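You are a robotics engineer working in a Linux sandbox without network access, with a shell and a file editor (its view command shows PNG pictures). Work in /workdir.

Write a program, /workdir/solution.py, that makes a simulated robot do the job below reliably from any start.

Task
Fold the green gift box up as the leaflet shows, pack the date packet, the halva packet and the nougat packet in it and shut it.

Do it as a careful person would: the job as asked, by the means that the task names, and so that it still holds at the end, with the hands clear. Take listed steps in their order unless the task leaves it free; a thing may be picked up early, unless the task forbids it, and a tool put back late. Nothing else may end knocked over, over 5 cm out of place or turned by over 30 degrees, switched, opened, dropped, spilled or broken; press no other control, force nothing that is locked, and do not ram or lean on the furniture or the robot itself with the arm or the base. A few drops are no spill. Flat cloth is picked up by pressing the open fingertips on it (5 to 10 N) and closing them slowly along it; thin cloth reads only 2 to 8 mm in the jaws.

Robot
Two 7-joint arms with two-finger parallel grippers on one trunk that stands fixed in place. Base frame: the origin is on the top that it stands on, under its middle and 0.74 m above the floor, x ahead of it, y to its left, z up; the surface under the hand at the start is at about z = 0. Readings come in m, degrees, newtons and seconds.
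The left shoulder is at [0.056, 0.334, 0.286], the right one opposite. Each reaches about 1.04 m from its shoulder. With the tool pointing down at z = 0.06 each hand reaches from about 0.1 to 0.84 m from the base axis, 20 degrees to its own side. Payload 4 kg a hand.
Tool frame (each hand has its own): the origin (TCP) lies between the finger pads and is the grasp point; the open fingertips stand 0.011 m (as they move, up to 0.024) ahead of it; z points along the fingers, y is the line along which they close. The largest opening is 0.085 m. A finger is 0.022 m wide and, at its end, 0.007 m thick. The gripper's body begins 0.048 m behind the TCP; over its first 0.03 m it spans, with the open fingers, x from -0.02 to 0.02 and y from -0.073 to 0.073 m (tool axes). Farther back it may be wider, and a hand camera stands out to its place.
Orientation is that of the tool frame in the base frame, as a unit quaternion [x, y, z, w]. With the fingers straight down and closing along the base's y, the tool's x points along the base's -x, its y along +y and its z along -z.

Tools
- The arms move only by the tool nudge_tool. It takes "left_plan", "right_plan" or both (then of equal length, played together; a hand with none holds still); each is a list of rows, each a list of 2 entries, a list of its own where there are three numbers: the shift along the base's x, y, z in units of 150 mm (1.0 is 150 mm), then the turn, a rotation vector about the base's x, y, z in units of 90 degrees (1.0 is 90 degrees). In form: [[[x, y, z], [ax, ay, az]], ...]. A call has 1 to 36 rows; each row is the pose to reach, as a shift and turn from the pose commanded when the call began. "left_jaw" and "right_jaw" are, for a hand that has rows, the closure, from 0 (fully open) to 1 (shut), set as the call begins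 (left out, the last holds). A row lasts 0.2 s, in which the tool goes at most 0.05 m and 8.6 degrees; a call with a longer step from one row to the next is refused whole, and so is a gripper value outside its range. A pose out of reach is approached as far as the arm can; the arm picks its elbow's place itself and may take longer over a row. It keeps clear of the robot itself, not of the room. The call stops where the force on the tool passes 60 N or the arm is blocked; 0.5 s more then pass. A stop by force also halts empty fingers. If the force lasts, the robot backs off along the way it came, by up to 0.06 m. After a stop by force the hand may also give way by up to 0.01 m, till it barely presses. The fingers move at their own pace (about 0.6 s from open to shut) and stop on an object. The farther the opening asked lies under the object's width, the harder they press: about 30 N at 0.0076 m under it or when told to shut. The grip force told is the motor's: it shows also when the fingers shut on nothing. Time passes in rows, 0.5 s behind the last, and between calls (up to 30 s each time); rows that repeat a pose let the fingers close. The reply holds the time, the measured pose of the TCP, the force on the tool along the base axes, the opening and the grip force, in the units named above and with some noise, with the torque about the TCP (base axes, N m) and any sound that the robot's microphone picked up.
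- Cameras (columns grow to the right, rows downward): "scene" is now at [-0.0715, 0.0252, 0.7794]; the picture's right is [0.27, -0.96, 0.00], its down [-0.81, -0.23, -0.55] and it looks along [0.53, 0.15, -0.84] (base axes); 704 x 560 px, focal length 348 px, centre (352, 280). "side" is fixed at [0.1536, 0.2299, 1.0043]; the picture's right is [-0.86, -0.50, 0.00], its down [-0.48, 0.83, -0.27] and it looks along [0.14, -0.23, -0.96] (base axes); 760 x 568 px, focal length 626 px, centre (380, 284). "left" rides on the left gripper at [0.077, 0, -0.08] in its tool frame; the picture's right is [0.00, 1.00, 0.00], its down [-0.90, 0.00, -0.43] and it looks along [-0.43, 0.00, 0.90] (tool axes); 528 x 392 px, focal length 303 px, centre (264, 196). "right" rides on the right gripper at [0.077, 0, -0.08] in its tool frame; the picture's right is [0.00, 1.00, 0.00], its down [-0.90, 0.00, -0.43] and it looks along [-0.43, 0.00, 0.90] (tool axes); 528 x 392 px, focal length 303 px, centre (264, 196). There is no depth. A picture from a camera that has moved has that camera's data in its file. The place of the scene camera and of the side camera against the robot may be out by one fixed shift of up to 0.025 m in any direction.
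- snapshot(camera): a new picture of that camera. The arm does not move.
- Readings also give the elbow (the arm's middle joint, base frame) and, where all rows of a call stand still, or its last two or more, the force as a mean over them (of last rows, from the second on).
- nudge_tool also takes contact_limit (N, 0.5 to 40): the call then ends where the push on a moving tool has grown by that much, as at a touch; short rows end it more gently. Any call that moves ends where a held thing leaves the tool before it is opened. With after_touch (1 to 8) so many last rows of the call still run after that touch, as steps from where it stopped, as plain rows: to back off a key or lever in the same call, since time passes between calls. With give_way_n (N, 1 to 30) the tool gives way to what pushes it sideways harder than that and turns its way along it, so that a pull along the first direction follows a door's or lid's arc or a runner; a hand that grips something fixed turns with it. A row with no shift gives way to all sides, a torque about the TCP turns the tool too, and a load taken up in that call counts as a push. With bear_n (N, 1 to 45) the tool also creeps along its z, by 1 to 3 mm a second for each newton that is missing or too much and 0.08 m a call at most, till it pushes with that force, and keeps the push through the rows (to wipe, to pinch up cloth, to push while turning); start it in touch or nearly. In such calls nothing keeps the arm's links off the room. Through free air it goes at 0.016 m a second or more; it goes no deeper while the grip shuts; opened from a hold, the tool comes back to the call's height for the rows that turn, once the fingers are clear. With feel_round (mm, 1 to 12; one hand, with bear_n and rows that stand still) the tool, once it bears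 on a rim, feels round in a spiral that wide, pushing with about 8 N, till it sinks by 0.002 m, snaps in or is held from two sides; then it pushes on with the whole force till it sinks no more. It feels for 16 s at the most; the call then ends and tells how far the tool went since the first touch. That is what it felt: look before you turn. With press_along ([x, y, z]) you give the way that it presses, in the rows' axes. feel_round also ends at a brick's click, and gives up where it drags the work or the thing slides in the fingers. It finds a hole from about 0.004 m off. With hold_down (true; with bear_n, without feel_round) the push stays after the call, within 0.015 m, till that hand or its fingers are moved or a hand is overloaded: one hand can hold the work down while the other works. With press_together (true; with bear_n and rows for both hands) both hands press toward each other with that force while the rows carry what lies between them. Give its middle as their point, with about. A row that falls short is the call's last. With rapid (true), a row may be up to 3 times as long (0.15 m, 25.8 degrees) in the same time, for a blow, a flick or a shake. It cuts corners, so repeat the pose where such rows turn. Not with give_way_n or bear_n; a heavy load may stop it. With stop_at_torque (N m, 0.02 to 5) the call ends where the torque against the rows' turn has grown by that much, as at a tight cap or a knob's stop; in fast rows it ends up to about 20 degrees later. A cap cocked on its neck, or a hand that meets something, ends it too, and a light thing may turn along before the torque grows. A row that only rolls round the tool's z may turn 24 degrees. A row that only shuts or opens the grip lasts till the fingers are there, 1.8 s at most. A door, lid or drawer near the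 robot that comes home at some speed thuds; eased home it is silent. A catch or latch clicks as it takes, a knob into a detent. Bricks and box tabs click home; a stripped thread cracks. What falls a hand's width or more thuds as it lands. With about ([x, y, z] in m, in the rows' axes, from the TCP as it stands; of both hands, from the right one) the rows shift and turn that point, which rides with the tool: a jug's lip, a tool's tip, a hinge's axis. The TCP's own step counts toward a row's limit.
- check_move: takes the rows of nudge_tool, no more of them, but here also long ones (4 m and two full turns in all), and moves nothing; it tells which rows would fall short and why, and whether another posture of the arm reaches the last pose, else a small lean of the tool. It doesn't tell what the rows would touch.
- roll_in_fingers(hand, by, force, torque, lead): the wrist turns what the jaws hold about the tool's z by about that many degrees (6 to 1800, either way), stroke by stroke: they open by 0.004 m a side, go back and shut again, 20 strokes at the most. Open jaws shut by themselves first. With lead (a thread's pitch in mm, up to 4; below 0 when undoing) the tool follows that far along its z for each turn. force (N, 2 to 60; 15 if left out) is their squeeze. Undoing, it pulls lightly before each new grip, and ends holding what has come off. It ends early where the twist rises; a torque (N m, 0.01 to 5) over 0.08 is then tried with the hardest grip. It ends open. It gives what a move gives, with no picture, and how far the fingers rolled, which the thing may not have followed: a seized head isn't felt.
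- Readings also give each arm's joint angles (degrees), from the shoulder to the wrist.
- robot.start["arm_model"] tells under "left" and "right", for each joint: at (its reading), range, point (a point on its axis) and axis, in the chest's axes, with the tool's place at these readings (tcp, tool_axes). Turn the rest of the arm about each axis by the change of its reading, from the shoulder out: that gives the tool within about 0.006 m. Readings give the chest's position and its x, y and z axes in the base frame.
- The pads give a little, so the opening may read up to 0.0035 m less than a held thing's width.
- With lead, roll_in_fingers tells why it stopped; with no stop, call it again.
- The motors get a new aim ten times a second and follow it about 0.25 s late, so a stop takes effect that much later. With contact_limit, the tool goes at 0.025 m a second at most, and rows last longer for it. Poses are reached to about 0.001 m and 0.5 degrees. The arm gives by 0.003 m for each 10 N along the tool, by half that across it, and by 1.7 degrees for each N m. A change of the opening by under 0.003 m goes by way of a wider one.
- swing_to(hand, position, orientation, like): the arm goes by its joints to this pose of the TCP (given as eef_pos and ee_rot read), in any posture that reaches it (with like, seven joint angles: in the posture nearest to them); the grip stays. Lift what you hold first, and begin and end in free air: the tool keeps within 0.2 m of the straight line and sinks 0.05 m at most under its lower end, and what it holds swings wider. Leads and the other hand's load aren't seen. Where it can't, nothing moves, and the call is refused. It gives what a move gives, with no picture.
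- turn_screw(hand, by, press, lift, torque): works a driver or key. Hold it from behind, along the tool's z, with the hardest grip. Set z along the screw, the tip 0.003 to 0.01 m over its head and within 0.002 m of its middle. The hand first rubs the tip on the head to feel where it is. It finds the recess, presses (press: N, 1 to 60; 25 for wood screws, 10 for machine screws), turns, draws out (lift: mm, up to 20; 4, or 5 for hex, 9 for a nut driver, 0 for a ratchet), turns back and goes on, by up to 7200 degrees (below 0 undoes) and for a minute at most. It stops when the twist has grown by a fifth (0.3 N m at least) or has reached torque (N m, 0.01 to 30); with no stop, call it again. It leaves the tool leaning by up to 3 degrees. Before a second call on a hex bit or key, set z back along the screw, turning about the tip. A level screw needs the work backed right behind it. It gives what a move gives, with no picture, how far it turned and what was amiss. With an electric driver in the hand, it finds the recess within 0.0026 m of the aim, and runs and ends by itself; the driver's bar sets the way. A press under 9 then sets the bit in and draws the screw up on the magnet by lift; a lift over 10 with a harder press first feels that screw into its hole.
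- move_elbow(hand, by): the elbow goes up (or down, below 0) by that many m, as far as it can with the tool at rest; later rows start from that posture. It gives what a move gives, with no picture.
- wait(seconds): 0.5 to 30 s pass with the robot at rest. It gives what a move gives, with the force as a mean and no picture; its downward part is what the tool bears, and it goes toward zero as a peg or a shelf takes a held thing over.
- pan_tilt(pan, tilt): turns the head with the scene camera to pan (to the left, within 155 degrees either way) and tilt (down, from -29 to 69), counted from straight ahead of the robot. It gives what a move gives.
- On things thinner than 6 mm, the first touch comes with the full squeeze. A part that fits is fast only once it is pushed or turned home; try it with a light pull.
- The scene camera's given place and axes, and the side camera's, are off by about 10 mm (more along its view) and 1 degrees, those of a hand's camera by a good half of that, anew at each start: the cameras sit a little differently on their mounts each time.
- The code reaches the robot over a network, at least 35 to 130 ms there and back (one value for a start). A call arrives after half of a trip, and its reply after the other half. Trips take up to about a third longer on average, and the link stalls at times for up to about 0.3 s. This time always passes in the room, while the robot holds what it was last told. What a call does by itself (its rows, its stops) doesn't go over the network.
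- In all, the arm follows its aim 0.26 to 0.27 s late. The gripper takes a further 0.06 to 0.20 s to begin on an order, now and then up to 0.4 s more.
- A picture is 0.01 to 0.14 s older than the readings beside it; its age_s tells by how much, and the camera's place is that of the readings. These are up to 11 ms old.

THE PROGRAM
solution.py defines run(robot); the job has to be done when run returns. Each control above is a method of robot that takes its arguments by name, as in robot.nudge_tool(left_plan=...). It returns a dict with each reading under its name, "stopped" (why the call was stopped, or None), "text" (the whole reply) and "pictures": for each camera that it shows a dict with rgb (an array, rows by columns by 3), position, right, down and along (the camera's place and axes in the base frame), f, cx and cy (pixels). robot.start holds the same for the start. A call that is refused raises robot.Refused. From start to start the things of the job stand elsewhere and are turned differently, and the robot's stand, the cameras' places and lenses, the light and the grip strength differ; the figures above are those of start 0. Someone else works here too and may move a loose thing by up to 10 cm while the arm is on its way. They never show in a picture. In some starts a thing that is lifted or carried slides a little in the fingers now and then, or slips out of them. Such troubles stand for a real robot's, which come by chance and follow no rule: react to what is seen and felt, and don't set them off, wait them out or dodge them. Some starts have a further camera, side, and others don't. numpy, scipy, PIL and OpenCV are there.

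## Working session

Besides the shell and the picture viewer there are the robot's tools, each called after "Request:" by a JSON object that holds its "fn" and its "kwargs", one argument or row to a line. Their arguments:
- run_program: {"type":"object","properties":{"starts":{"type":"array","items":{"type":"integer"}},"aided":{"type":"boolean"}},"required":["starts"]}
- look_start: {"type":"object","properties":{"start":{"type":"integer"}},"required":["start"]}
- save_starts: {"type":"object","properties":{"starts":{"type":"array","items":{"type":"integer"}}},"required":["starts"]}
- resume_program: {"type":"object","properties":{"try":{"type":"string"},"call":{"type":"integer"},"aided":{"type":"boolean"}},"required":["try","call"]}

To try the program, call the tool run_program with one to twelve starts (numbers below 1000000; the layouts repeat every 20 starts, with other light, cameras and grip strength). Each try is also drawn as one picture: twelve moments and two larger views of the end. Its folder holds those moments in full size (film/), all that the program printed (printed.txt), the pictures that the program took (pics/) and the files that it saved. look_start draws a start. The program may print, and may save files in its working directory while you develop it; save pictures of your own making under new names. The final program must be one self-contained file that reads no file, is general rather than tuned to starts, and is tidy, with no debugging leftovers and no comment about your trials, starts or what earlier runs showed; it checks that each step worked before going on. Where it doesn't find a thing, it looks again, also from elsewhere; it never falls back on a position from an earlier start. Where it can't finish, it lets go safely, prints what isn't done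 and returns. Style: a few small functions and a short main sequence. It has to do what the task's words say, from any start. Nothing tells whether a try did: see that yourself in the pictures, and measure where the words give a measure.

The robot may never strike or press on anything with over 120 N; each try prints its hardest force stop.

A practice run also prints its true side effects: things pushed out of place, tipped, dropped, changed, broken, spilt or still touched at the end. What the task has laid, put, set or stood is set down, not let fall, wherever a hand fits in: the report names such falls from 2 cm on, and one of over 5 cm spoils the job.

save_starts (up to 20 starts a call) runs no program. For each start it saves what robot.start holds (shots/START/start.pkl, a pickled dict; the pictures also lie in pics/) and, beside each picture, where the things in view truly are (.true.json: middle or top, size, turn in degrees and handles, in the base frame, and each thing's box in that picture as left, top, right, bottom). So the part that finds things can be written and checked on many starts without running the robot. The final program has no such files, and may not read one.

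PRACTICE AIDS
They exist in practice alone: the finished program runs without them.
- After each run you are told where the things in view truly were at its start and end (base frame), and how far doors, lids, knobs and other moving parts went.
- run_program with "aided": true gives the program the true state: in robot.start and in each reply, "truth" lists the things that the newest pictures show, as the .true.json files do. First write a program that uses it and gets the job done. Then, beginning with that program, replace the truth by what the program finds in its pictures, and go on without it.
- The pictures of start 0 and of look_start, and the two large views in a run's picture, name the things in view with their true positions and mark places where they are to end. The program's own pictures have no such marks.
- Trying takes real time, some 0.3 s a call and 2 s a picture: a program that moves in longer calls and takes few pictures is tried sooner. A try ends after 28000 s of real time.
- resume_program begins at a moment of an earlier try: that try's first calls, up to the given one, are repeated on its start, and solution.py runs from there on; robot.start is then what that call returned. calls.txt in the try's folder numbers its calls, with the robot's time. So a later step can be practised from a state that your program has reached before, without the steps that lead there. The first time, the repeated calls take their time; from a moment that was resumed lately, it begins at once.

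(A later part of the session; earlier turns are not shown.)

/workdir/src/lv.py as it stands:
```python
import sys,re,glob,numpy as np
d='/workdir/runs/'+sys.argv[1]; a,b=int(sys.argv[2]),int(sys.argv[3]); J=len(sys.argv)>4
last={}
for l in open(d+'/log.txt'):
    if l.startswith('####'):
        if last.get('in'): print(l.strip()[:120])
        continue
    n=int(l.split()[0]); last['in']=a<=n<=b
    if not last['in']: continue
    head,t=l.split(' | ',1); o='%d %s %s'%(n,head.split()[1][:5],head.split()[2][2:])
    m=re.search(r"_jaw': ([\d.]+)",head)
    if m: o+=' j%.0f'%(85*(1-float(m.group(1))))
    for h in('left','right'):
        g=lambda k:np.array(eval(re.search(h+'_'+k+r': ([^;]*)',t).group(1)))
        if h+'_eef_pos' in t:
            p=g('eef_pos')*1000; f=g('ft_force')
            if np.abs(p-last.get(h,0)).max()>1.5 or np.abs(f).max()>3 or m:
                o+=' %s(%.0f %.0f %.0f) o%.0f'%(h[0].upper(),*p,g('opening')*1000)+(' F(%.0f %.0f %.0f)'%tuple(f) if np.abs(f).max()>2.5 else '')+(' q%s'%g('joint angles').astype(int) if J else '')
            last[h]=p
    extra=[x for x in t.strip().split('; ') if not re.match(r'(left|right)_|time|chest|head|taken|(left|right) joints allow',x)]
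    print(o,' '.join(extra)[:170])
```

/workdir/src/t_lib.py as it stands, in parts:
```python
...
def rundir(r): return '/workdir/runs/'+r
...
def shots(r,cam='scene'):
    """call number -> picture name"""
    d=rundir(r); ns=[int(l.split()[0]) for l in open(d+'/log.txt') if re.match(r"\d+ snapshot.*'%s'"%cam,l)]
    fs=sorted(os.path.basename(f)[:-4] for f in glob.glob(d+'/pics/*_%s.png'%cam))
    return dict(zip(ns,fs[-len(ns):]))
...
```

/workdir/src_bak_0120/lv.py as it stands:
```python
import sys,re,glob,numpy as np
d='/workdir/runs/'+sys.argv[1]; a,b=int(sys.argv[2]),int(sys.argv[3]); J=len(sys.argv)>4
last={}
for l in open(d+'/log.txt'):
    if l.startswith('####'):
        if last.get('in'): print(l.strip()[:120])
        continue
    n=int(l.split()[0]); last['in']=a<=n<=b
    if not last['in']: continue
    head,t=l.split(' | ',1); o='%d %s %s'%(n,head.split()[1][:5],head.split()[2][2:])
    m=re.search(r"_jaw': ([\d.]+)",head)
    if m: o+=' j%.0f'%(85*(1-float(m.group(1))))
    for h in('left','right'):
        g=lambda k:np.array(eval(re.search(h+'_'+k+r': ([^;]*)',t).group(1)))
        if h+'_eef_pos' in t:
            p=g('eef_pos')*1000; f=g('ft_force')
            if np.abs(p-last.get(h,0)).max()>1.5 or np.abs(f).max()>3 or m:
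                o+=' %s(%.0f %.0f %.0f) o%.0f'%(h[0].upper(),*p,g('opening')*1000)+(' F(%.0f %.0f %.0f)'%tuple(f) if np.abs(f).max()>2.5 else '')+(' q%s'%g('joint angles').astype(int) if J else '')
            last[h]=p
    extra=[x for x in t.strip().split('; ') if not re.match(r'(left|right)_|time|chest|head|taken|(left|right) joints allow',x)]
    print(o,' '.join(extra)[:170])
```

Request:
{"fn": "run_program", "kwargs": {
  "starts": [60,64,68,69,73,79],
  "aided": true
}}

```text
start 60: the program ran to its end; ended at 1089 s after 466 calls; force stops 0; side effects: none; picture: runs/065_start60/film.png
truly, at the start (base frame, m): green gift box middle [0.296, 0.107, 0.002], turned -93.0 degrees; date packet middle [0.484, 0.315, 0.011], turned 0.0 degrees; green gift box inside top [0.3, 0.107, 0.003], turned -93.0 degrees; halva packet middle [0.55, -0.092, 0.01], turned -25.0 degrees; nougat packet middle [0.166, -0.127, 0.01], turned -169.0 degrees; brass thumb nut middle [0.495, -0.205, 0.007], turned 0.0 degrees; green gift box right lid wing middle [0.466, -0.01, 0.002], turned to 0.0 degrees (shut 90.0, open 0.0); tea glass middle [0.42, -0.28, 0.038], turned 0.0 degrees; green gift box right back ear middle [0.376, -0.018, 0.002], turned to 0.0 degrees (shut 90.0, open 0.0); wooden handle bar middle [0.335, -0.2, 0.007], turned 0.0 degrees; tea glass middle [0.5, -0.285, 0.038], turned 0.0 degrees; green gift box right inner wall middle [0.286, -0.084, 0.002], turned to 0.0 degrees (shut 90.0, open 0.0); green gift box right wall top middle [0.287, -0.053, 0.002], turned to 0.0 degrees (shut 90.0, open 0.0); green gift box right outer wall middle [0.289, -0.02, 0.002], turned to -0.0 degrees (shut 90.0, open 0.0); tea glass middle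 [0.422, -0.36, 0.038], turned 0.0 degrees; green gift box left back ear middle [0.388, 0.223, 0.002], turned to 0.0 degrees (shut 90.0, open 0.0)
truly, at the end (base frame, m): green gift box middle [0.327, 0.091, 0.002], turned -125.0 degrees; date packet middle [0.369, 0.14, 0.014], turned -35.0 degrees; green gift box inside top [0.33, 0.088, 0.003], turned -125.0 degrees; halva packet middle [0.3, 0.038, 0.013], turned -36.0 degrees; nougat packet middle [0.334, 0.087, 0.013], turned 145.0 degrees; tea glass middle [0.42, -0.28, 0.038], turned 0.0 degrees; wooden handle bar middle [0.335, -0.2, 0.007], turned 0.0 degrees; tea glass middle [0.422, -0.36, 0.038], turned 0.0 degrees; tea glass middle [0.5, -0.285, 0.038], turned 0.0 degrees; wooden tea carrier middle [0.29, -0.405, 0.065], turned -90.0 degrees; brass thumb nut middle [0.495, -0.205, 0.007], turned 0.0 degrees; tea glass middle [0.502, -0.365, 0.038], turned 0.0 degrees; tea glass middle [0.42, -0.44, 0.038], turned 0.0 degrees; green gift box right wall top middle [0.272, 0.013, 0.06], turned to 86.3 degrees (shut 90.0, open 0.0); green gift box right back ear middle [0.299, -0.006, 0.03], turned to 89.5 degrees (shut 90.0, open 0.0); tea glass middle [0.5, -0.445, 0.038], turned 0.0 degrees
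truly, parts that move: green gift box right lid wing turns from 90 (shut) to 0 (open) degrees: 0 at the start, -0.3 to 158.8 on the way, 94.3 at the end; green gift box right back ear turns from 90 (shut) to 0 (open) degrees: 0 at the start, -55.2 to 159.5 on the way, 89.5 at the end; green gift box right inner wall turns from 90 (shut) to 0 (open) degrees: 0 at the start, 0 to 108.9 on the way, 92.9 at the end; green gift box right wall top turns from 90 (shut) to 0 (open) degrees: 0 at the start, 0 to 98.3 on the way, 86.3 at the end; green gift box right outer wall turns from 90 (shut) to 0 (open) degrees: -0 at the start, -0 to 90.4 on the way, 89.5 at the end; green gift box left back ear turns from 90 (shut) to 0 (open) degrees: 0 at the start, -55.2 to 158.5 on the way, 89.5 at the end; green gift box left lid wing turns from 90 (shut) to 0 (open) degrees: 0 at the start, -0.2 to 156.3 on the way, 92.1 at the end; green gift box left inner wall turns from 90 (shut) to 0 (open) degrees: 0 at the start, 0 to 107.8 on the way, 90 at the end
221 t586 left side: (304 105 -18) e(-2.3 -1.6 0.1) lfe=90 liw=86 low=90 lwt=93 (212 970 1553 11053) c4 
293 t749 flap: (302 107 -19) e(-2.2 -1.0 0.2) tf=53 (494 1077 1353 9114) c4 
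  295 grip date left 0.86 (0.0 0.0 0.0)
  321 grip halva right 0.85 (0.5 0.2 0.0)
  347 grip nougat left 0.90 (1.1 0.3 0.0)
366 t873 pack the nougat packet: (303 107 -19) e(-2.2 -1.2 0.2)  (0) c4 d(7 62 0) h(7 -57 -1) n(6 2 179)
Stopped: the lid does not stay shut. Not done: shut the lid.

start 64: the program ran to its end; ended at 1202 s after 529 calls; force stops 0; side effects: none; picture: runs/065_start64/film.png
truly, at the start (base frame, m): green gift box middle [0.302, 0.065, 0.002], turned -64.0 degrees; date packet middle [0.583, 0.28, 0.011], turned 89.0 degrees; green gift box inside top [0.306, 0.067, 0.003], turned -64.0 degrees; halva packet middle [0.471, -0.124, 0.01], turned -109.0 degrees; nougat packet middle [0.104, 0.039, 0.01], turned 99.0 degrees; green gift box right inner wall middle [0.387, -0.107, 0.002], turned to 0.0 degrees (shut 90.0, open 0.0); green gift box right wall top middle [0.372, -0.078, 0.002], turned to 0.0 degrees (shut 90.0, open 0.0); green gift box right back ear middle [0.433, -0.005, 0.002], turned to 0.0 degrees (shut 90.0, open 0.0); green gift box right outer wall middle [0.358, -0.049, 0.002], turned to -0.0 degrees (shut 90.0, open 0.0); green gift box left lid wing middle [0.412, 0.24, 0.002], turned to 0.0 degrees (shut 90.0, open 0.0); brass thumb nut middle [0.495, -0.205, 0.007], turned 0.0 degrees; green gift box tuck flap middle [0.533, 0.179, 0.002], turned to -0.0 degrees (shut 90.0, open 0.0); tea glass middle [0.42, -0.28, 0.038], turned 0.0 degrees; wooden handle bar middle [0.335, -0.2, 0.007], turned 0.0 degrees; green gift box right lid wing middle [0.507, 0.046, 0.002], turned to 0.0 degrees (shut 90.0, open 0.0); tea glass middle [0.5, -0.285, 0.038], turned 0.0 degrees
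truly, at the end (base frame, m): green gift box middle [0.305, 0.062, 0.002], turned -67.0 degrees; date packet middle [0.297, 0.119, 0.014], turned 24.0 degrees; green gift box inside top [0.308, 0.064, 0.003], turned -67.0 degrees; halva packet middle [0.334, 0.013, 0.013], turned 23.0 degrees; nougat packet middle [0.319, 0.068, 0.013], turned 23.0 degrees; tea glass middle [0.42, -0.28, 0.038], turned 0.0 degrees; wooden handle bar middle [0.335, -0.2, 0.007], turned 0.0 degrees; tea glass middle [0.422, -0.36, 0.038], turned 0.0 degrees; tea glass middle [0.5, -0.285, 0.038], turned 0.0 degrees; wooden tea carrier middle [0.29, -0.405, 0.065], turned -90.0 degrees; green gift box right lid wing middle [0.337, -0.018, 0.075], turned to 91.8 degrees (shut 90.0, open 0.0); green gift box right wall top middle [0.341, -0.026, 0.06], turned to 89.2 degrees (shut 90.0, open 0.0); brass thumb nut middle [0.495, -0.205, 0.007], turned 0.0 degrees; tea glass middle [0.502, -0.365, 0.038], turned 0.0 degrees; tea glass middle [0.42, -0.44, 0.038], turned 0.0 degrees; green gift box right front ear middle [0.31, -0.038, 0.03], turned to 89.5 degrees (shut 90.0, open 0.0)
truly, parts that move: green gift box right inner wall turns from 90 (shut) to 0 (open) degrees: 0 at the start, 0 to 96.7 on the way, 90.1 at the end; green gift box right wall top turns from 90 (shut) to 0 (open) degrees: 0 at the start, 0 to 98.9 on the way, 89.2 at the end; green gift box right back ear turns from 90 (shut) to 0 (open) degrees: 0 at the start, -49.7 to 156.2 on the way, 89.5 at the end; green gift box right outer wall turns from 90 (shut) to 0 (open) degrees: -0 at the start, -0 to 90.5 on the way, 89.5 at the end; green gift box left lid wing turns from 90 (shut) to 0 (open) degrees: 0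 at the start, -0.3 to 155.6 on the way, 92 at the end; green gift box tuck flap turns from 90 (shut) to 0 (open) degrees: -0 at the start, -46.7 to 111.5 on the way, -6.2 at the end; green gift box right lid wing turns from 90 (shut) to 0 (open) degrees: 0 at the start, -0.9 to 156.2 on the way, 91.8 at the end; green gift box right front ear turns from 90 (shut) to 0 (open) degrees: -0 at the start, -51.2 to 155.4 on the way, 89.5 at the end
  29 grip nougat right 0.79 (0.6 0.4 0.0)
the nougat packet is not in the fingers; trying again
  46 grip nougat right 0.81 (1.1 0.3 0.0)
  45 aside nougat (90 100 -90) 0.1
247 t641 left side: (393 145 -19) e(-0.8 -1.7 0.7) liw=86 low=90 lwt=93 (30 577 1087 8459) c4 
339 t840 flap: (314 121 -12) e(-0.8 -2.5 0.8) tf=52 (158 706 901 7634) c4 
  341 grip date left 0.87 (0.5 0.0 0.0)
  367 grip halva right 0.76 (-1.1 0.1 1.0)
  393 grip nougat right 0.86 (1.0 0.5 0.0)
412 t958 pack the nougat packet: (314 121 -12) e(0.2 -2.4 0.7)  (0) c4 d(3 56 -0) h(1 -53 -2) n(4 2 -1)
a hand cannot get where it should; trying again
a hand cannot get where it should; trying again
Stopped: the lid does not stay shut. Not done: shut the lid.

start 68: the program ran to its end; ended at 1266 s after 560 calls; force stops 0; side effects: none; picture: runs/065_start68/film.png
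truly, at the start (base frame, m): green gift box middle [0.302, 0.12, 0.002], turned -107.0 degrees; date packet middle [0.56, 0.331, 0.011], turned 52.0 degrees; green gift box inside top [0.306, 0.119, 0.003], turned -107.0 degrees; halva packet middle [0.492, -0.132, 0.01], turned -163.0 degrees; nougat packet middle [0.304, -0.137, 0.01], turned 34.0 degrees; green gift box right lid wing middle [0.438, -0.035, 0.002], turned to 0.0 degrees (shut 90.0, open 0.0); brass thumb nut middle [0.495, -0.205, 0.007], turned 0.0 degrees; tea glass middle [0.42, -0.28, 0.038], turned 0.0 degrees; green gift box right back ear middle [0.349, -0.021, 0.002], turned to 0.0 degrees (shut 90.0, open 0.0); green gift box left wall top middle [0.349, 0.273, 0.002], turned to 0.0 degrees (shut 90.0, open 0.0); green gift box left inner wall middle [0.358, 0.303, 0.002], turned to 0.0 degrees (shut 90.0, open 0.0); green gift box left outer wall middle [0.339, 0.242, 0.002], turned to -0.0 degrees (shut 90.0, open 0.0); tea glass middle [0.5, -0.285, 0.038], turned 0.0 degrees; wooden handle bar middle [0.335, -0.2, 0.007], turned 0.0 degrees; green gift box left back ear middle [0.42, 0.21, 0.002], turned to 0.0 degrees (shut 90.0, open 0.0); green gift box lid middle [0.469, 0.068, 0.002], turned to -0.0 degrees (shut 90.0, open 0.0)
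truly, at the end (base frame, m): green gift box middle [0.482, 0.02, 0.002], turned -114.0 degrees; date packet middle [0.509, 0.071, 0.014], turned -24.0 degrees; green gift box inside top [0.486, 0.018, 0.003], turned -114.0 degrees; halva packet middle [0.461, -0.037, 0.013], turned 154.0 degrees; nougat packet middle [0.485, 0.017, 0.013], turned 155.0 degrees; tea glass middle [0.42, -0.28, 0.038], turned 0.0 degrees; wooden handle bar middle [0.335, -0.2, 0.007], turned 0.0 degrees; tea glass middle [0.422, -0.36, 0.038], turned 0.0 degrees; tea glass middle [0.5, -0.285, 0.038], turned 0.0 degrees; wooden tea carrier middle [0.29, -0.405, 0.065], turned -90.0 degrees; green gift box right lid wing middle [0.444, -0.058, 0.075], turned to 92.6 degrees (shut 90.0, open 0.0); green gift box right wall top middle [0.443, -0.067, 0.06], turned to 88.6 degrees (shut 90.0, open 0.0); brass thumb nut middle [0.495, -0.205, 0.007], turned 0.0 degrees; tea glass middle [0.502, -0.365, 0.038], turned 0.0 degrees; tea glass middle [0.42, -0.44, 0.038], turned 0.0 degrees; green gift box right outer wall middle [0.442, -0.07, 0.031], turned to 89.5 degrees (shut 90.0, open 0.0)
truly, parts that move: green gift box right lid wing turns from 90 (shut) to 0 (open) degrees: 0 at the start, -0.6 to 156.1 on the way, 92.6 at the end; green gift box right back ear turns from 90 (shut) to 0 (open) degrees: 0 at the start, -53.9 to 159.8 on the way, 89.5 at the end; green gift box left wall top turns from 90 (shut) to 0 (open) degrees: 0 at the start, 0 to 99 on the way, 89.7 at the end; green gift box left inner wall turns from 90 (shut) to 0 (open) degrees: 0 at the start, 0 to 95.2 on the way, 89.2 at the end; green gift box left outer wall turns from 90 (shut) to 0 (open) degrees: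 -0 at the start, -0 to 90.4 on the way, 89.5 at the end; green gift box left back ear turns from 90 (shut) to 0 (open) degrees: 0 at the start, -53.9 to 156.1 on the way, 89.5 at the end; green gift box lid turns from 90 (shut) to 0 (open) degrees: -0 at the start, -73.7 to 87 on the way, 54.1 at the end; green gift box right inner wall turns from 90 (shut) to 0 (open) degrees: 0 at the start, 0 to 109.3 on the way, 90.7 at the end
  27 search halva (493 -132 17)
  39 grip date left 0.88 (2.1 -0.3 0.0)
  38 aside date (570 260 90) 0.2
  69 grip nougat right 0.84 (0.9 1.2 0.0)
  68 aside nougat (530 -40 -120) 0.5
262 t667 left side: (345 101 -9) e(-1.8 0.3 0.6) liw=86 low=90 lwt=93 (67 663 1139 8024) c4 
354 t872 flap: (330 103 -10) e(-2.0 -0.2 -0.3) tf=53 (149 588 618 6669) c4 
the date packet is not in the fingers; trying again
  372 grip date left 0.92 (1.0 0.5 0.0)
  398 grip halva right 0.64 (0.0 0.0 -1.0)
  425 grip nougat right 0.79 (1.0 1.2 0.0)
445 t1023 pack the nougat packet: (330 103 -10) e(-1.0 -0.1 -0.2)  (0) c4 d(4 57 1) h(5 -57 179) n(5 -1 -180)
Stopped: the lid does not stay shut. Not done: shut the lid.

start 69: the program ran to its end; ended at 1209 s after 536 calls; force stops 0; side effects: none; picture: runs/065_start69/film.png
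truly, at the start (base frame, m): green gift box middle [0.291, 0.194, 0.002], turned -72.0 degrees; date packet middle [0.494, 0.411, 0.011], turned 22.0 degrees; green gift box inside top [0.295, 0.196, 0.003], turned -72.0 degrees; halva packet middle [0.083, 0.083, 0.01], turned 96.0 degrees; nougat packet middle [0.276, -0.046, 0.01], turned -14.0 degrees; green gift box right wall top middle [0.341, 0.043, 0.002], turned to 0.0 degrees (shut 90.0, open 0.0); green gift box right inner wall middle [0.352, 0.013, 0.002], turned to 0.0 degrees (shut 90.0, open 0.0); green gift box right outer wall middle [0.331, 0.074, 0.002], turned to -0.0 degrees (shut 90.0, open 0.0); green gift box right back ear middle [0.411, 0.107, 0.002], turned to 0.0 degrees (shut 90.0, open 0.0); green gift box right front ear middle [0.247, 0.052, 0.002], turned to -0.0 degrees (shut 90.0, open 0.0); wooden handle bar middle [0.335, -0.1, 0.007], turned 0.0 degrees; green gift box right lid wing middle [0.492, 0.147, 0.002], turned to 0.0 degrees (shut 90.0, open 0.0); brass thumb nut middle [0.495, -0.105, 0.007], turned 0.0 degrees; green gift box back wall middle [0.374, 0.222, 0.002], turned to -0.0 degrees (shut 90.0, open 0.0); tea glass middle [0.42, -0.18, 0.038], turned 0.0 degrees; green gift box front wall middle [0.208, 0.167, 0.002], turned to 0.0 degrees (shut 90.0, open 0.0)
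truly, at the end (base frame, m): green gift box middle [0.333, 0.108, 0.002], turned -125.0 degrees; date packet middle [0.374, 0.156, 0.014], turned -34.0 degrees; green gift box inside top [0.337, 0.106, 0.003], turned -125.0 degrees; halva packet middle [0.305, 0.057, 0.013], turned 143.0 degrees; nougat packet middle [0.341, 0.105, 0.013], turned -36.0 degrees; tea glass middle [0.422, -0.26, 0.038], turned 0.0 degrees; tea glass middle [0.42, -0.18, 0.038], turned 0.0 degrees; wooden tea carrier middle [0.29, -0.305, 0.065], turned -90.0 degrees; tea glass middle [0.42, -0.34, 0.038], turned 0.0 degrees; tea glass middle [0.502, -0.265, 0.038], turned 0.0 degrees; tea glass middle [0.5, -0.185, 0.038], turned 0.0 degrees; wooden handle bar middle [0.335, -0.1, 0.007], turned 0.0 degrees; tea glass middle [0.5, -0.345, 0.038], turned 0.0 degrees; tea infuser middle [0.5, -0.427, 0.039], turned 0.0 degrees; brass thumb nut middle [0.495, -0.105, 0.007], turned 0.0 degrees; green gift box right wall top middle [0.278, 0.031, 0.06], turned to 88.7 degrees (shut 90.0, open 0.0)
truly, parts that move: green gift box right wall top turns from 90 (shut) to 0 (open) degrees: 0 at the start, 0 to 98.3 on the way, 88.7 at the end; green gift box right inner wall turns from 90 (shut) to 0 (open) degrees: 0 at the start, 0 to 95.8 on the way, 90.6 at the end; green gift box right outer wall turns from 90 (shut) to 0 (open) degrees: -0 at the start, -0 to 90.4 on the way, 89.5 at the end; green gift box right back ear turns from 90 (shut) to 0 (open) degrees: 0 at the start, -50.5 to 157.1 on the way, 89.5 at the end; green gift box right front ear turns from 90 (shut) to 0 (open) degrees: -0 at the start, -53.5 to 154.5 on the way, 89.5 at the end; green gift box right lid wing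 turns from 90 (shut) to 0 (open) degrees: 0 at the start, -1 to 155.8 on the way, 92.3 at the end; green gift box back wall turns from 90 (shut) to 0 (open) degrees: -0 at the start, -0 to 152.5 on the way, 89.9 at the end; green gift box front wall turns from 90 (shut) to 0 (open) degrees: 0 at the start, 0 to 153.3 on the way, 90.2 at the end
  51 grip date left 0.87 (2.0 -0.3 0.0)
  50 aside date (170 40 -60) 1.0
  70 grip nougat right 0.85 (0.5 0.1 -1.0)
  69 aside nougat (270 -40 150) 0.1
270 t674 left side: (421 203 -9) e(-1.7 -2.5 -0.2) liw=86 low=90 lwt=93 (72 482 879 6992) c4 
363 t879 flap: (363 107 -19) e(-2.1 -2.5 0.3) tf=52 (276 421 488 6282) c4 
  365 grip date right 0.72 (1.1 -0.1 1.0)
  390 grip halva right 0.76 (0.9 -0.6 0.0)
  415 grip nougat right 0.90 (0.5 -0.9 0.0)
434 t990 pack the nougat packet: (363 107 -19) e(-2.0 -2.6 0.2)  (0) c4 d(7 63 1) h(6 -56 179) n(6 3 0)
Stopped: the lid does not stay shut. Not done: shut the lid.

start 73: the program ran to its end; ended at 554 s after 206 calls; force stops 0; side effects: none; picture: runs/065_start73/film.png
truly, at the start (base frame, m): green gift box middle [0.352, 0.124, 0.002], turned -57.0 degrees; date packet middle [0.519, 0.42, 0.011], turned 10.0 degrees; green gift box inside top [0.355, 0.126, 0.003], turned -57.0 degrees; halva packet middle [0.555, 0.023, 0.01], turned 14.0 degrees; nougat packet middle [0.09, 0.062, 0.01], turned 14.0 degrees; green gift box right front ear middle [0.345, -0.024, 0.002], turned to -0.0 degrees (shut 90.0, open 0.0); green gift box right outer wall middle [0.421, 0.017, 0.002], turned to 0.0 degrees (shut 90.0, open 0.0); green gift box right wall top middle [0.439, -0.01, 0.002], turned to 0.0 degrees (shut 90.0, open 0.0); wooden handle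 bar middle [0.335, -0.1, 0.007], turned 0.0 degrees; green gift box right inner wall middle [0.456, -0.037, 0.002], turned to 0.0 degrees (shut 90.0, open 0.0); tea glass middle [0.42, -0.18, 0.038], turned 0.0 degrees; brass thumb nut middle [0.495, -0.105, 0.007], turned 0.0 degrees; green gift box front wall middle [0.278, 0.077, 0.002], turned to 0.0 degrees (shut 90.0, open 0.0); green gift box right back ear middle [0.49, 0.07, 0.002], turned to 0.0 degrees (shut 90.0, open 0.0); tea glass middle [0.5, -0.185, 0.038], turned 0.0 degrees; green gift box left lid wing middle [0.44, 0.311, 0.002], turned to 0.0 degrees (shut 90.0, open 0.0)
truly, at the end (base frame, m): green gift box middle [0.34, 0.175, 0.005], turned -52.0 degrees; date packet middle [0.17, 0.001, 0.011], turned -60.0 degrees; green gift box inside top [0.343, 0.178, 0.006], turned -52.0 degrees; halva packet middle [0.108, 0.161, 0.01], turned -31.0 degrees; nougat packet middle [0.09, 0.079, 0.01], turned 30.0 degrees; tea glass middle [0.422, -0.26, 0.038], turned 0.0 degrees; tea glass middle [0.42, -0.18, 0.038], turned 0.0 degrees; wooden tea carrier middle [0.29, -0.305, 0.065], turned -90.0 degrees; tea glass middle [0.42, -0.34, 0.038], turned 0.0 degrees; tea glass middle [0.502, -0.265, 0.038], turned 0.0 degrees; tea glass middle [0.5, -0.185, 0.038], turned 0.0 degrees; wooden handle bar middle [0.335, -0.1, 0.007], turned 0.0 degrees; green gift box left lid wing middle [0.411, 0.367, 0.016], turned to 0.1 degrees (shut 90.0, open 0.0); tea glass middle [0.5, -0.345, 0.038], turned 0.0 degrees; green gift box left back ear middle [0.335, 0.324, 0.002], turned to 0.0 degrees (shut 90.0, open 0.0); tea infuser middle [0.5, -0.427, 0.039], turned 0.0 degrees
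truly, parts that move: green gift box right front ear turns from 90 (shut) to 0 (open) degrees: -0 at the start, -58.4 to -0 on the way, -31.1 at the end; green gift box right outer wall turns from 90 (shut) to 0 (open) degrees: 0 at the start, 0 to 0.1 on the way, 0 at the end; green gift box right wall top turns from 90 (shut) to 0 (open) degrees: 0 at the start, 0 to 0 on the way, -0 at the end; green gift box right inner wall turns from 90 (shut) to 0 (open) degrees: 0 at the start, 0 to 0 on the way, -0 at the end; green gift box front wall turns from 90 (shut) to 0 (open) degrees: 0 at the start, 0 to 154.8 on the way, 91.6 at the end; green gift box right back ear turns from 90 (shut) to 0 (open) degrees: 0 at the start, 0 to 0.1 on the way, 0.1 at the end; green gift box left lid wing turns from 90 (shut) to 0 (open) degrees: 0 at the start, 0 to 0.1 on the way, 0.1 at the end; green gift box left back ear turns from 90 (shut) to 0 (open) degrees: 0 at the start, 0 to 0 on the way, 0 at the end
  27 search nougat (93 62 17)
  39 grip date left 0.90 (-0.2 -1.0 0.0)
  38 aside date (170 0 -60) 1.1
  58 grip nougat right 0.84 (0.5 -0.1 0.0)
  57 aside nougat (90 80 -150) 0.0
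  77 grip halva right 0.83 (-0.1 -0.5 -1.0)
  76 aside halva (110 160 -30) 0.9
Stopped: the card does not stay folded. Not done: raise the back wall, fold the left ears in, fold the right ears in, fold the right side, fold the left side, fold the left wing, fold the right wing, fold the flap, pack the date packet, pack the halva packet, pack the nougat packet, shut the lid.

start 79: the program ran to its end; ended at 957 s after 412 calls; force stops 0; side effects: none; picture: runs/065_start79/film.png
truly, at the start (base frame, m): green gift box middle [0.325, 0.076, 0.002], turned -101.0 degrees; date packet middle [0.524, 0.32, 0.011], turned 23.0 degrees; green gift box inside top [0.329, 0.075, 0.003], turned -101.0 degrees; halva packet middle [0.538, -0.119, 0.01], turned -51.0 degrees; nougat packet middle [0.098, -0.124, 0.01], turned 121.0 degrees; green gift box left back ear middle [0.433, 0.178, 0.002], turned to 0.0 degrees (shut 90.0, open 0.0); green gift box left lid wing middle [0.518, 0.148, 0.002], turned to 0.0 degrees (shut 90.0, open 0.0); green gift box left inner wall middle [0.362, 0.264, 0.002], turned to 0.0 degrees (shut 90.0, open 0.0); green gift box left wall top middle [0.356, 0.232, 0.002], turned to 0.0 degrees (shut 90.0, open 0.0); box leaflet middle [0.709, 0.115, 0.143], turned -86.0 degrees; green gift box left outer wall middle [0.349, 0.201, 0.002], turned to -0.0 degrees (shut 90.0, open 0.0); green gift box right back ear middle [0.386, -0.06, 0.002], turned to 0.0 degrees (shut 90.0, open 0.0); green gift box right outer wall middle [0.3, -0.049, 0.002], turned to -0.0 degrees (shut 90.0, open 0.0); green gift box right wall top middle [0.294, -0.081, 0.002], turned to 0.0 degrees (shut 90.0, open 0.0); green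 gift box right inner wall middle [0.287, -0.112, 0.002], turned to 0.0 degrees (shut 90.0, open 0.0); green gift box right lid wing middle [0.476, -0.065, 0.002], turned to 0.0 degrees (shut 90.0, open 0.0)
truly, at the end (base frame, m): green gift box middle [0.4, 0.051, 0.002], turned -125.0 degrees; date packet middle [0.441, 0.1, 0.014], turned -33.0 degrees; green gift box inside top [0.403, 0.049, 0.003], turned -125.0 degrees; halva packet middle [0.375, -0.002, 0.013], turned -35.0 degrees; nougat packet middle [0.409, 0.047, 0.013], turned -35.0 degrees; tea glass middle [0.42, -0.28, 0.038], turned 0.0 degrees; wooden handle bar middle [0.335, -0.2, 0.007], turned 0.0 degrees; tea glass middle [0.422, -0.36, 0.038], turned 0.0 degrees; tea glass middle [0.5, -0.285, 0.038], turned 0.0 degrees; wooden tea carrier middle [0.29, -0.405, 0.065], turned -90.0 degrees; green gift box right wall top middle [0.345, -0.027, 0.06], turned to 90.6 degrees (shut 90.0, open 0.0); brass thumb nut middle [0.495, -0.205, 0.007], turned 0.0 degrees; tea glass middle [0.502, -0.365, 0.038], turned 0.0 degrees; tea glass middle [0.42, -0.44, 0.038], turned 0.0 degrees; green gift box right back ear middle [0.373, -0.046, 0.031], turned to 89.5 degrees (shut 90.0, open 0.0); green gift box right lid wing middle [0.35, -0.02, 0.053], turned to 91.4 degrees (shut 90.0, open 0.0)
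truly, parts that move: green gift box left back ear turns from 90 (shut) to 0 (open) degrees: 0 at the start, -50.9 to 159.1 on the way, 89.5 at the end; green gift box left lid wing turns from 90 (shut) to 0 (open) degrees: 0 at the start, -0.5 to 157.1 on the way, 93.5 at the end; green gift box left inner wall turns from 90 (shut) to 0 (open) degrees: 0 at the start, 0 to 108.9 on the way, 89.9 at the end; green gift box left wall top turns from 90 (shut) to 0 (open) degrees: 0 at the start, 0 to 98.3 on the way, 89.4 at the end; green gift box left outer wall turns from 90 (shut) to 0 (open) degrees: -0 at the start, -0 to 90.4 on the way, 89.5 at the end; green gift box right back ear turns from 90 (shut) to 0 (open) degrees: 0 at the start, -50.9 to 157.8 on the way, 89.5 at the end; green gift box right outer wall turns from 90 (shut) to 0 (open) degrees: -0 at the start, -0 to 90.4 on the way, 89.5 at the end; green gift box right wall top turns from 90 (shut) to 0 (open) degrees: 0 at the start, 0 to 98.4 on the way, 90.6 at the end
208 t543 left side: (378 100 -9) e(-2.0 -1.5 0.1) liw=86 low=90 lwt=93 (47 692 1299 9028) c4 
300 t745 flap: (345 81 -11) e(-1.9 -1.7 0.7) tf=53 (432 685 701 7564) c4 
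  302 grip date left 0.86 (0.3 -0.7 0.0)
  328 grip halva right 0.80 (0.6 1.5 0.0)
  354 grip nougat left 0.91 (0.8 -0.5 0.0)
373 t872 pack the nougat packet: (345 81 -11) e(-2.2 -0.8 0.7)  (0) c4 d(7 61 1) h(9 -58 -1) n(10 2 -1)
412 t957 shut the lid: (398 53 -35) e(2.2 -0.5 -0.2) l=79 liw=90 lwt=89 tf=96 (1313 1356 4347 6940 9664 10307 15942 19685) c4 
The box is folded, packed and shut.
```

```bash
cd /workdir/src; python3 lv.py 065_start60 367 395 | cut -c1-150; python3 lv.py 065_start79 374 400 | cut -c1-150
```

```text
367 snaps None 
368 nudge 878.4 j26 L(350 520 250) o39 R(238 99 56) o25 
369 nudge 880.2 j0 L(350 520 250) o39 R(239 98 56) o3 
370 nudge 884.7 R(340 31 56) o3 F(-2 1 4) 
371 nudge 887.3 j26 L(350 520 250) o39 R(340 30 245) o26 
372 nudge 888.1 
373 nudge 890.2 R(329 -250 252) o26 
374 swing 891.0 
375 swing 892.0 R(330 -250 250) o26 
376 snaps None 
#### tow (405 20 -36) off (2 1 0)
377 snaps None 
378 nudge 899.9 j30 L(400 142 246) o30 R(330 -250 251) o26 
379 nudge 904.6 j30 L(434 114 51) o30 R(330 -250 251) o26 
380 nudge 906.5 j2 L(435 115 52) o9 R(330 -250 250) o26 
381 nudge 907.3 
382 snaps None 
383 nudge 910.1 j37 L(435 115 52) o9 R(539 -121 179) o37 
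384 nudge 913.8 R(386 -8 156) o38 F(-2 1 4) 
385 nudge 914.8 j26 L(435 115 53) o26 R(386 -8 156) o38 F(-3 1 3) 
386 nudge 917.1 L(495 280 246) o26 R(386 -8 156) o38 F(-2 1 4) 
387 nudge 920.3 R(357 11 99) o38 F(-1 -2 8) 
388 nudge 921.6 j56 L(495 280 246) o26 R(352 16 97) o57 F(1 -1 4) 
389 nudge 924.2 j76 L(495 280 246) o26 R(342 23 71) o79 F(2 -2 9) 
390 wait 927.9 R(342 23 71) o79 F(2 -2 8) 
391 nudge 930.5 R(343 21 246) o77 
392 nudge 931.4 
393 nudge 936.4 L(352 520 250) o26 R(329 -250 249) o76 
394 swing 942.7 L(350 520 250) o26 
395 swing 944.1 
374 snaps None 
375 nudge 876.5 j26 L(350 520 250) o39 R(280 65 60) o26 
376 nudge 878.4 j0 L(350 519 250) o39 R(281 64 59) o3 
377 nudge 881.6 R(356 51 59) o3 F(-2 0 6) 
378 nudge 884.8 j26 L(350 519 250) o39 R(353 53 247) o26 
379 nudge 885.6 
380 nudge 887.8 R(330 -249 251) o26 
381 swing 888.6 
382 swing 890.0 
383 snaps None 
#### tow (420 40 -36) off (2 1 0)
384 snaps None 
385 nudge 897.7 j30 L(413 162 244) o30 R(330 -250 250) o26 
386 nudge 902.0 j30 L(449 134 51) o30 R(330 -250 250) o26 
387 nudge 904.0 j2 L(448 134 52) o10 F(-0 -0 3) R(330 -250 250) o26 
388 nudge 904.8 
389 snaps None 
390 nudge 907.9 j37 L(449 134 52) o10 F(-1 -0 3) R(556 -100 180) o37 
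391 nudge 911.5 R(400 13 158) o37 F(-1 1 3) 
392 nudge 913.0 j26 L(449 135 53) o26 R(400 13 157) o37 F(-2 1 4) 
393 nudge 915.2 L(514 302 248) o26 R(399 13 157) o38 F(-2 1 4) 
394 nudge 918.4 R(372 30 99) o38 F(-0 -1 4) 
395 nudge 919.6 j56 L(514 301 247) o26 R(367 34 96) o58 F(0 -2 5) 
396 nudge 921.5 j76 L(514 301 247) o26 R(361 43 78) o84 F(4 -3 16) 
397 wait 925.0 R(358 43 72) o80 F(2 0 7) 
398 nudge 927.7 R(357 42 244) o76 
399 nudge 928.5 
400 nudge 933.5 L(351 519 250) o26 R(331 -250 251) o76 
```

```bash
cd /workdir/src; python3 lv.py 065_start64 413 445 | cut -c1-190; python3 lv.py 065_start68 446 472 | cut -c1-150; python3 lv.py 065_start69 435 462 | cut -c1-150
```

```text
413 snaps None 
414 nudge 963.2 j26 L(350 520 250) o4 R(249 104 56) o26 
415 nudge 965.0 j0 L(350 520 250) o4 R(250 104 56) o3 
416 nudge 969.2 R(193 -7 56) o3 
417 nudge 971.8 j26 L(350 520 250) o4 R(193 -6 245) o26 
418 nudge 972.6 
419 nudge 975.6 R(330 -249 250) o26 
420 swing 976.5 
421 swing 979.9 
422 snaps None 
#### tow (240 40 18) off (-1 -2 -0)
423 snaps None 
424 nudge 986.5 j30 L(179 118 53) o30 R(331 -250 250) o26 
425 nudge 988.4 j2 L(179 118 54) o10 R(331 -250 250) o26 
426 nudge 989.2 L(179 118 54) o10 F(-0 -0 8) 
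427 snaps None 
428 nudge 992.4 j37 L(179 118 54) o10 F(-0 1 7) R(430 62 178) o37 
429 nudge 996.1 L(179 118 54) o10 F(0 -0 6) R(250 4 156) o37 F(-2 -1 4) 
430 nudge 997.2 j26 L(179 118 54) o26 R(249 3 156) o37 F(-1 -1 4) 
431 nudge 999.2 L(102 210 206) o26 left hand out of reach, approached as far as the arm can: row 7 (row 7: the arm would meet the robot's body short by 0.029 m and 0.0 degrees)
432 nudge 1000.9 j52 L(102 209 206) o26 R(250 4 175) o52 
433 nudge 1003.1 j82 L(102 209 206) o26 R(251 4 244) o82 
434 nudge 1006.3 j41 L(103 210 226) o40 R(251 4 244) o82 
435 nudge 1007.7 j70 L(102 209 244) o70 R(251 4 244) o82 
436 nudge 1008.6 
437 nudge 1010.9 L(114 224 245) o70 R(256 -13 245) o82 left hand out of reach, approached as far as the arm can: row 1 (row 1: the arm would meet the robot's body short by 0.008 m and 2.0 de
438 swing 1016.9 L(350 520 250) o70 
439 swing 1019.4 R(330 -251 251) o82 
#### recovered
440 nudge 1022.4 j85 L(350 520 250) o70 R(347 -63 268) o86 
441 snaps None 
442 nudge 1025.5 j85 L(350 520 250) o70 R(347 -64 268) o86 
443 snaps None 
444 nudge 1028.6 j85 L(350 520 250) o70 R(347 -64 269) o86 
445 snaps None 
446 snaps None 
447 nudge 1028.6 j26 L(350 520 250) o3 R(266 85 56) o26 
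448 nudge 1030.5 j0 L(350 520 250) o3 R(266 84 56) o3 
449 nudge 1033.7 R(355 51 56) o3 F(-2 0 3) 
450 nudge 1036.2 j26 L(350 520 250) o3 R(353 52 245) o26 
451 nudge 1037.1 
452 nudge 1039.2 R(330 -252 250) o26 
453 swing 1040.0 
454 swing 1040.9 
455 snaps None 
#### tow (420 40 -36) off (2 1 0)
456 snaps None 
457 nudge 1048.8 j30 L(413 162 244) o30 R(330 -250 250) o26 
458 nudge 1053.2 j30 L(450 134 53) o30 R(330 -250 250) o26 
459 nudge 1055.1 j2 L(450 134 53) o10 R(330 -250 250) o26 
460 nudge 1056.0 
461 snaps None 
462 nudge 1059.0 j37 L(449 135 53) o10 F(0 -0 4) R(556 -100 182) o37 
463 nudge 1062.7 R(401 12 156) o37 F(-1 2 4) 
464 nudge 1063.8 j26 L(449 135 53) o26 R(401 12 156) o37 F(-2 1 3) 
465 nudge 1066.3 L(511 301 244) o26 R(401 12 156) o37 F(-2 2 4) 
466 nudge 1070.1 R(377 29 112) o38 F(-2 -9 32) 
467 nudge 1071.9 j56 L(511 300 244) o26 R(371 34 110) o60 F(-1 -9 31) 
468 nudge 1074.3 j76 L(511 300 243) o26 R(362 46 83) o80 F(4 -2 28) 
469 wait 1078.0 R(362 46 82) o80 F(5 -2 27) 
470 nudge 1080.6 R(359 41 244) o76 
471 nudge 1081.5 
472 nudge 1086.7 L(350 520 251) o26 R(330 -251 249) o76 
435 snaps None 
436 nudge 994.7 j26 L(350 520 250) o26 R(298 99 57) o26 
437 nudge 996.5 j0 L(350 520 250) o26 R(298 98 57) o3 
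438 nudge 999.7 R(356 51 57) o3 F(0 0 3) 
439 nudge 1002.1 j26 L(350 520 250) o26 R(355 52 246) o26 
440 nudge 1002.9 
441 nudge 1005.1 R(330 -249 251) o26 
442 swing 1005.9 
443 swing 1007.4 
444 snaps None 
#### tow (420 40 -36) off (2 -0 0)
445 snaps None 
446 nudge 1015.0 j30 L(412 162 246) o30 R(330 -250 250) o26 
447 nudge 1019.2 j30 L(448 135 53) o30 R(330 -250 250) o26 
448 nudge 1021.0 j2 L(448 135 53) o10 R(330 -250 250) o26 
449 nudge 1021.8 
450 snaps None 
451 nudge 1024.7 j37 L(448 135 53) o10 F(0 0 4) R(553 -100 179) o37 
452 nudge 1028.3 R(400 12 157) o37 F(-2 2 3) 
453 nudge 1029.3 j26 L(449 135 53) o25 R(400 12 157) o37 F(-2 1 3) 
454 nudge 1031.4 L(512 301 245) o25 R(400 12 157) o37 F(-2 1 3) 
455 nudge 1034.6 R(372 32 99) o37 F(-0 -2 4) 
456 nudge 1035.8 j56 L(512 300 244) o25 R(366 36 96) o57 
457 nudge 1037.6 j76 L(512 300 245) o25 R(359 44 76) o82 F(4 -2 12) 
458 wait 1041.2 R(356 44 71) o80 F(2 -1 7) 
459 nudge 1042.3 R(357 42 82) o78 stopped in row 3 (right hand): the held thing left the tool the commanded pose is now the measured one
460 nudge 1044.7 R(356 42 243) o76 
461 nudge 1045.5 
462 nudge 1050.5 L(350 521 250) o25 R(329 -251 248) o76 
```

```bash
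cd /workdir/src; cat > /tmp/sh3.py <<'EOF'
exec(open('/workdir/src/t_lib.py').read())
rows=[]
for a in sys.argv[1:]:
    r,n=a.split(':'); n=int(n); sh=shots(r,'right'); ks=[k for k in sh if k>n][:3]
    ims=[cv2.imread(f'{rundir(r)}/pics/{sh[k]}.png') for k in ks]
    rows.append(np.hstack([cv2.resize(i,(528,392)) for i in ims]))
cv2.imwrite('/workdir/v/sh.png',np.vstack(rows))
EOF
python3 /tmp/sh3.py 065_start60:390 065_start79:397 065_start69:458 065_start68:469
```

```text
(no output)
```

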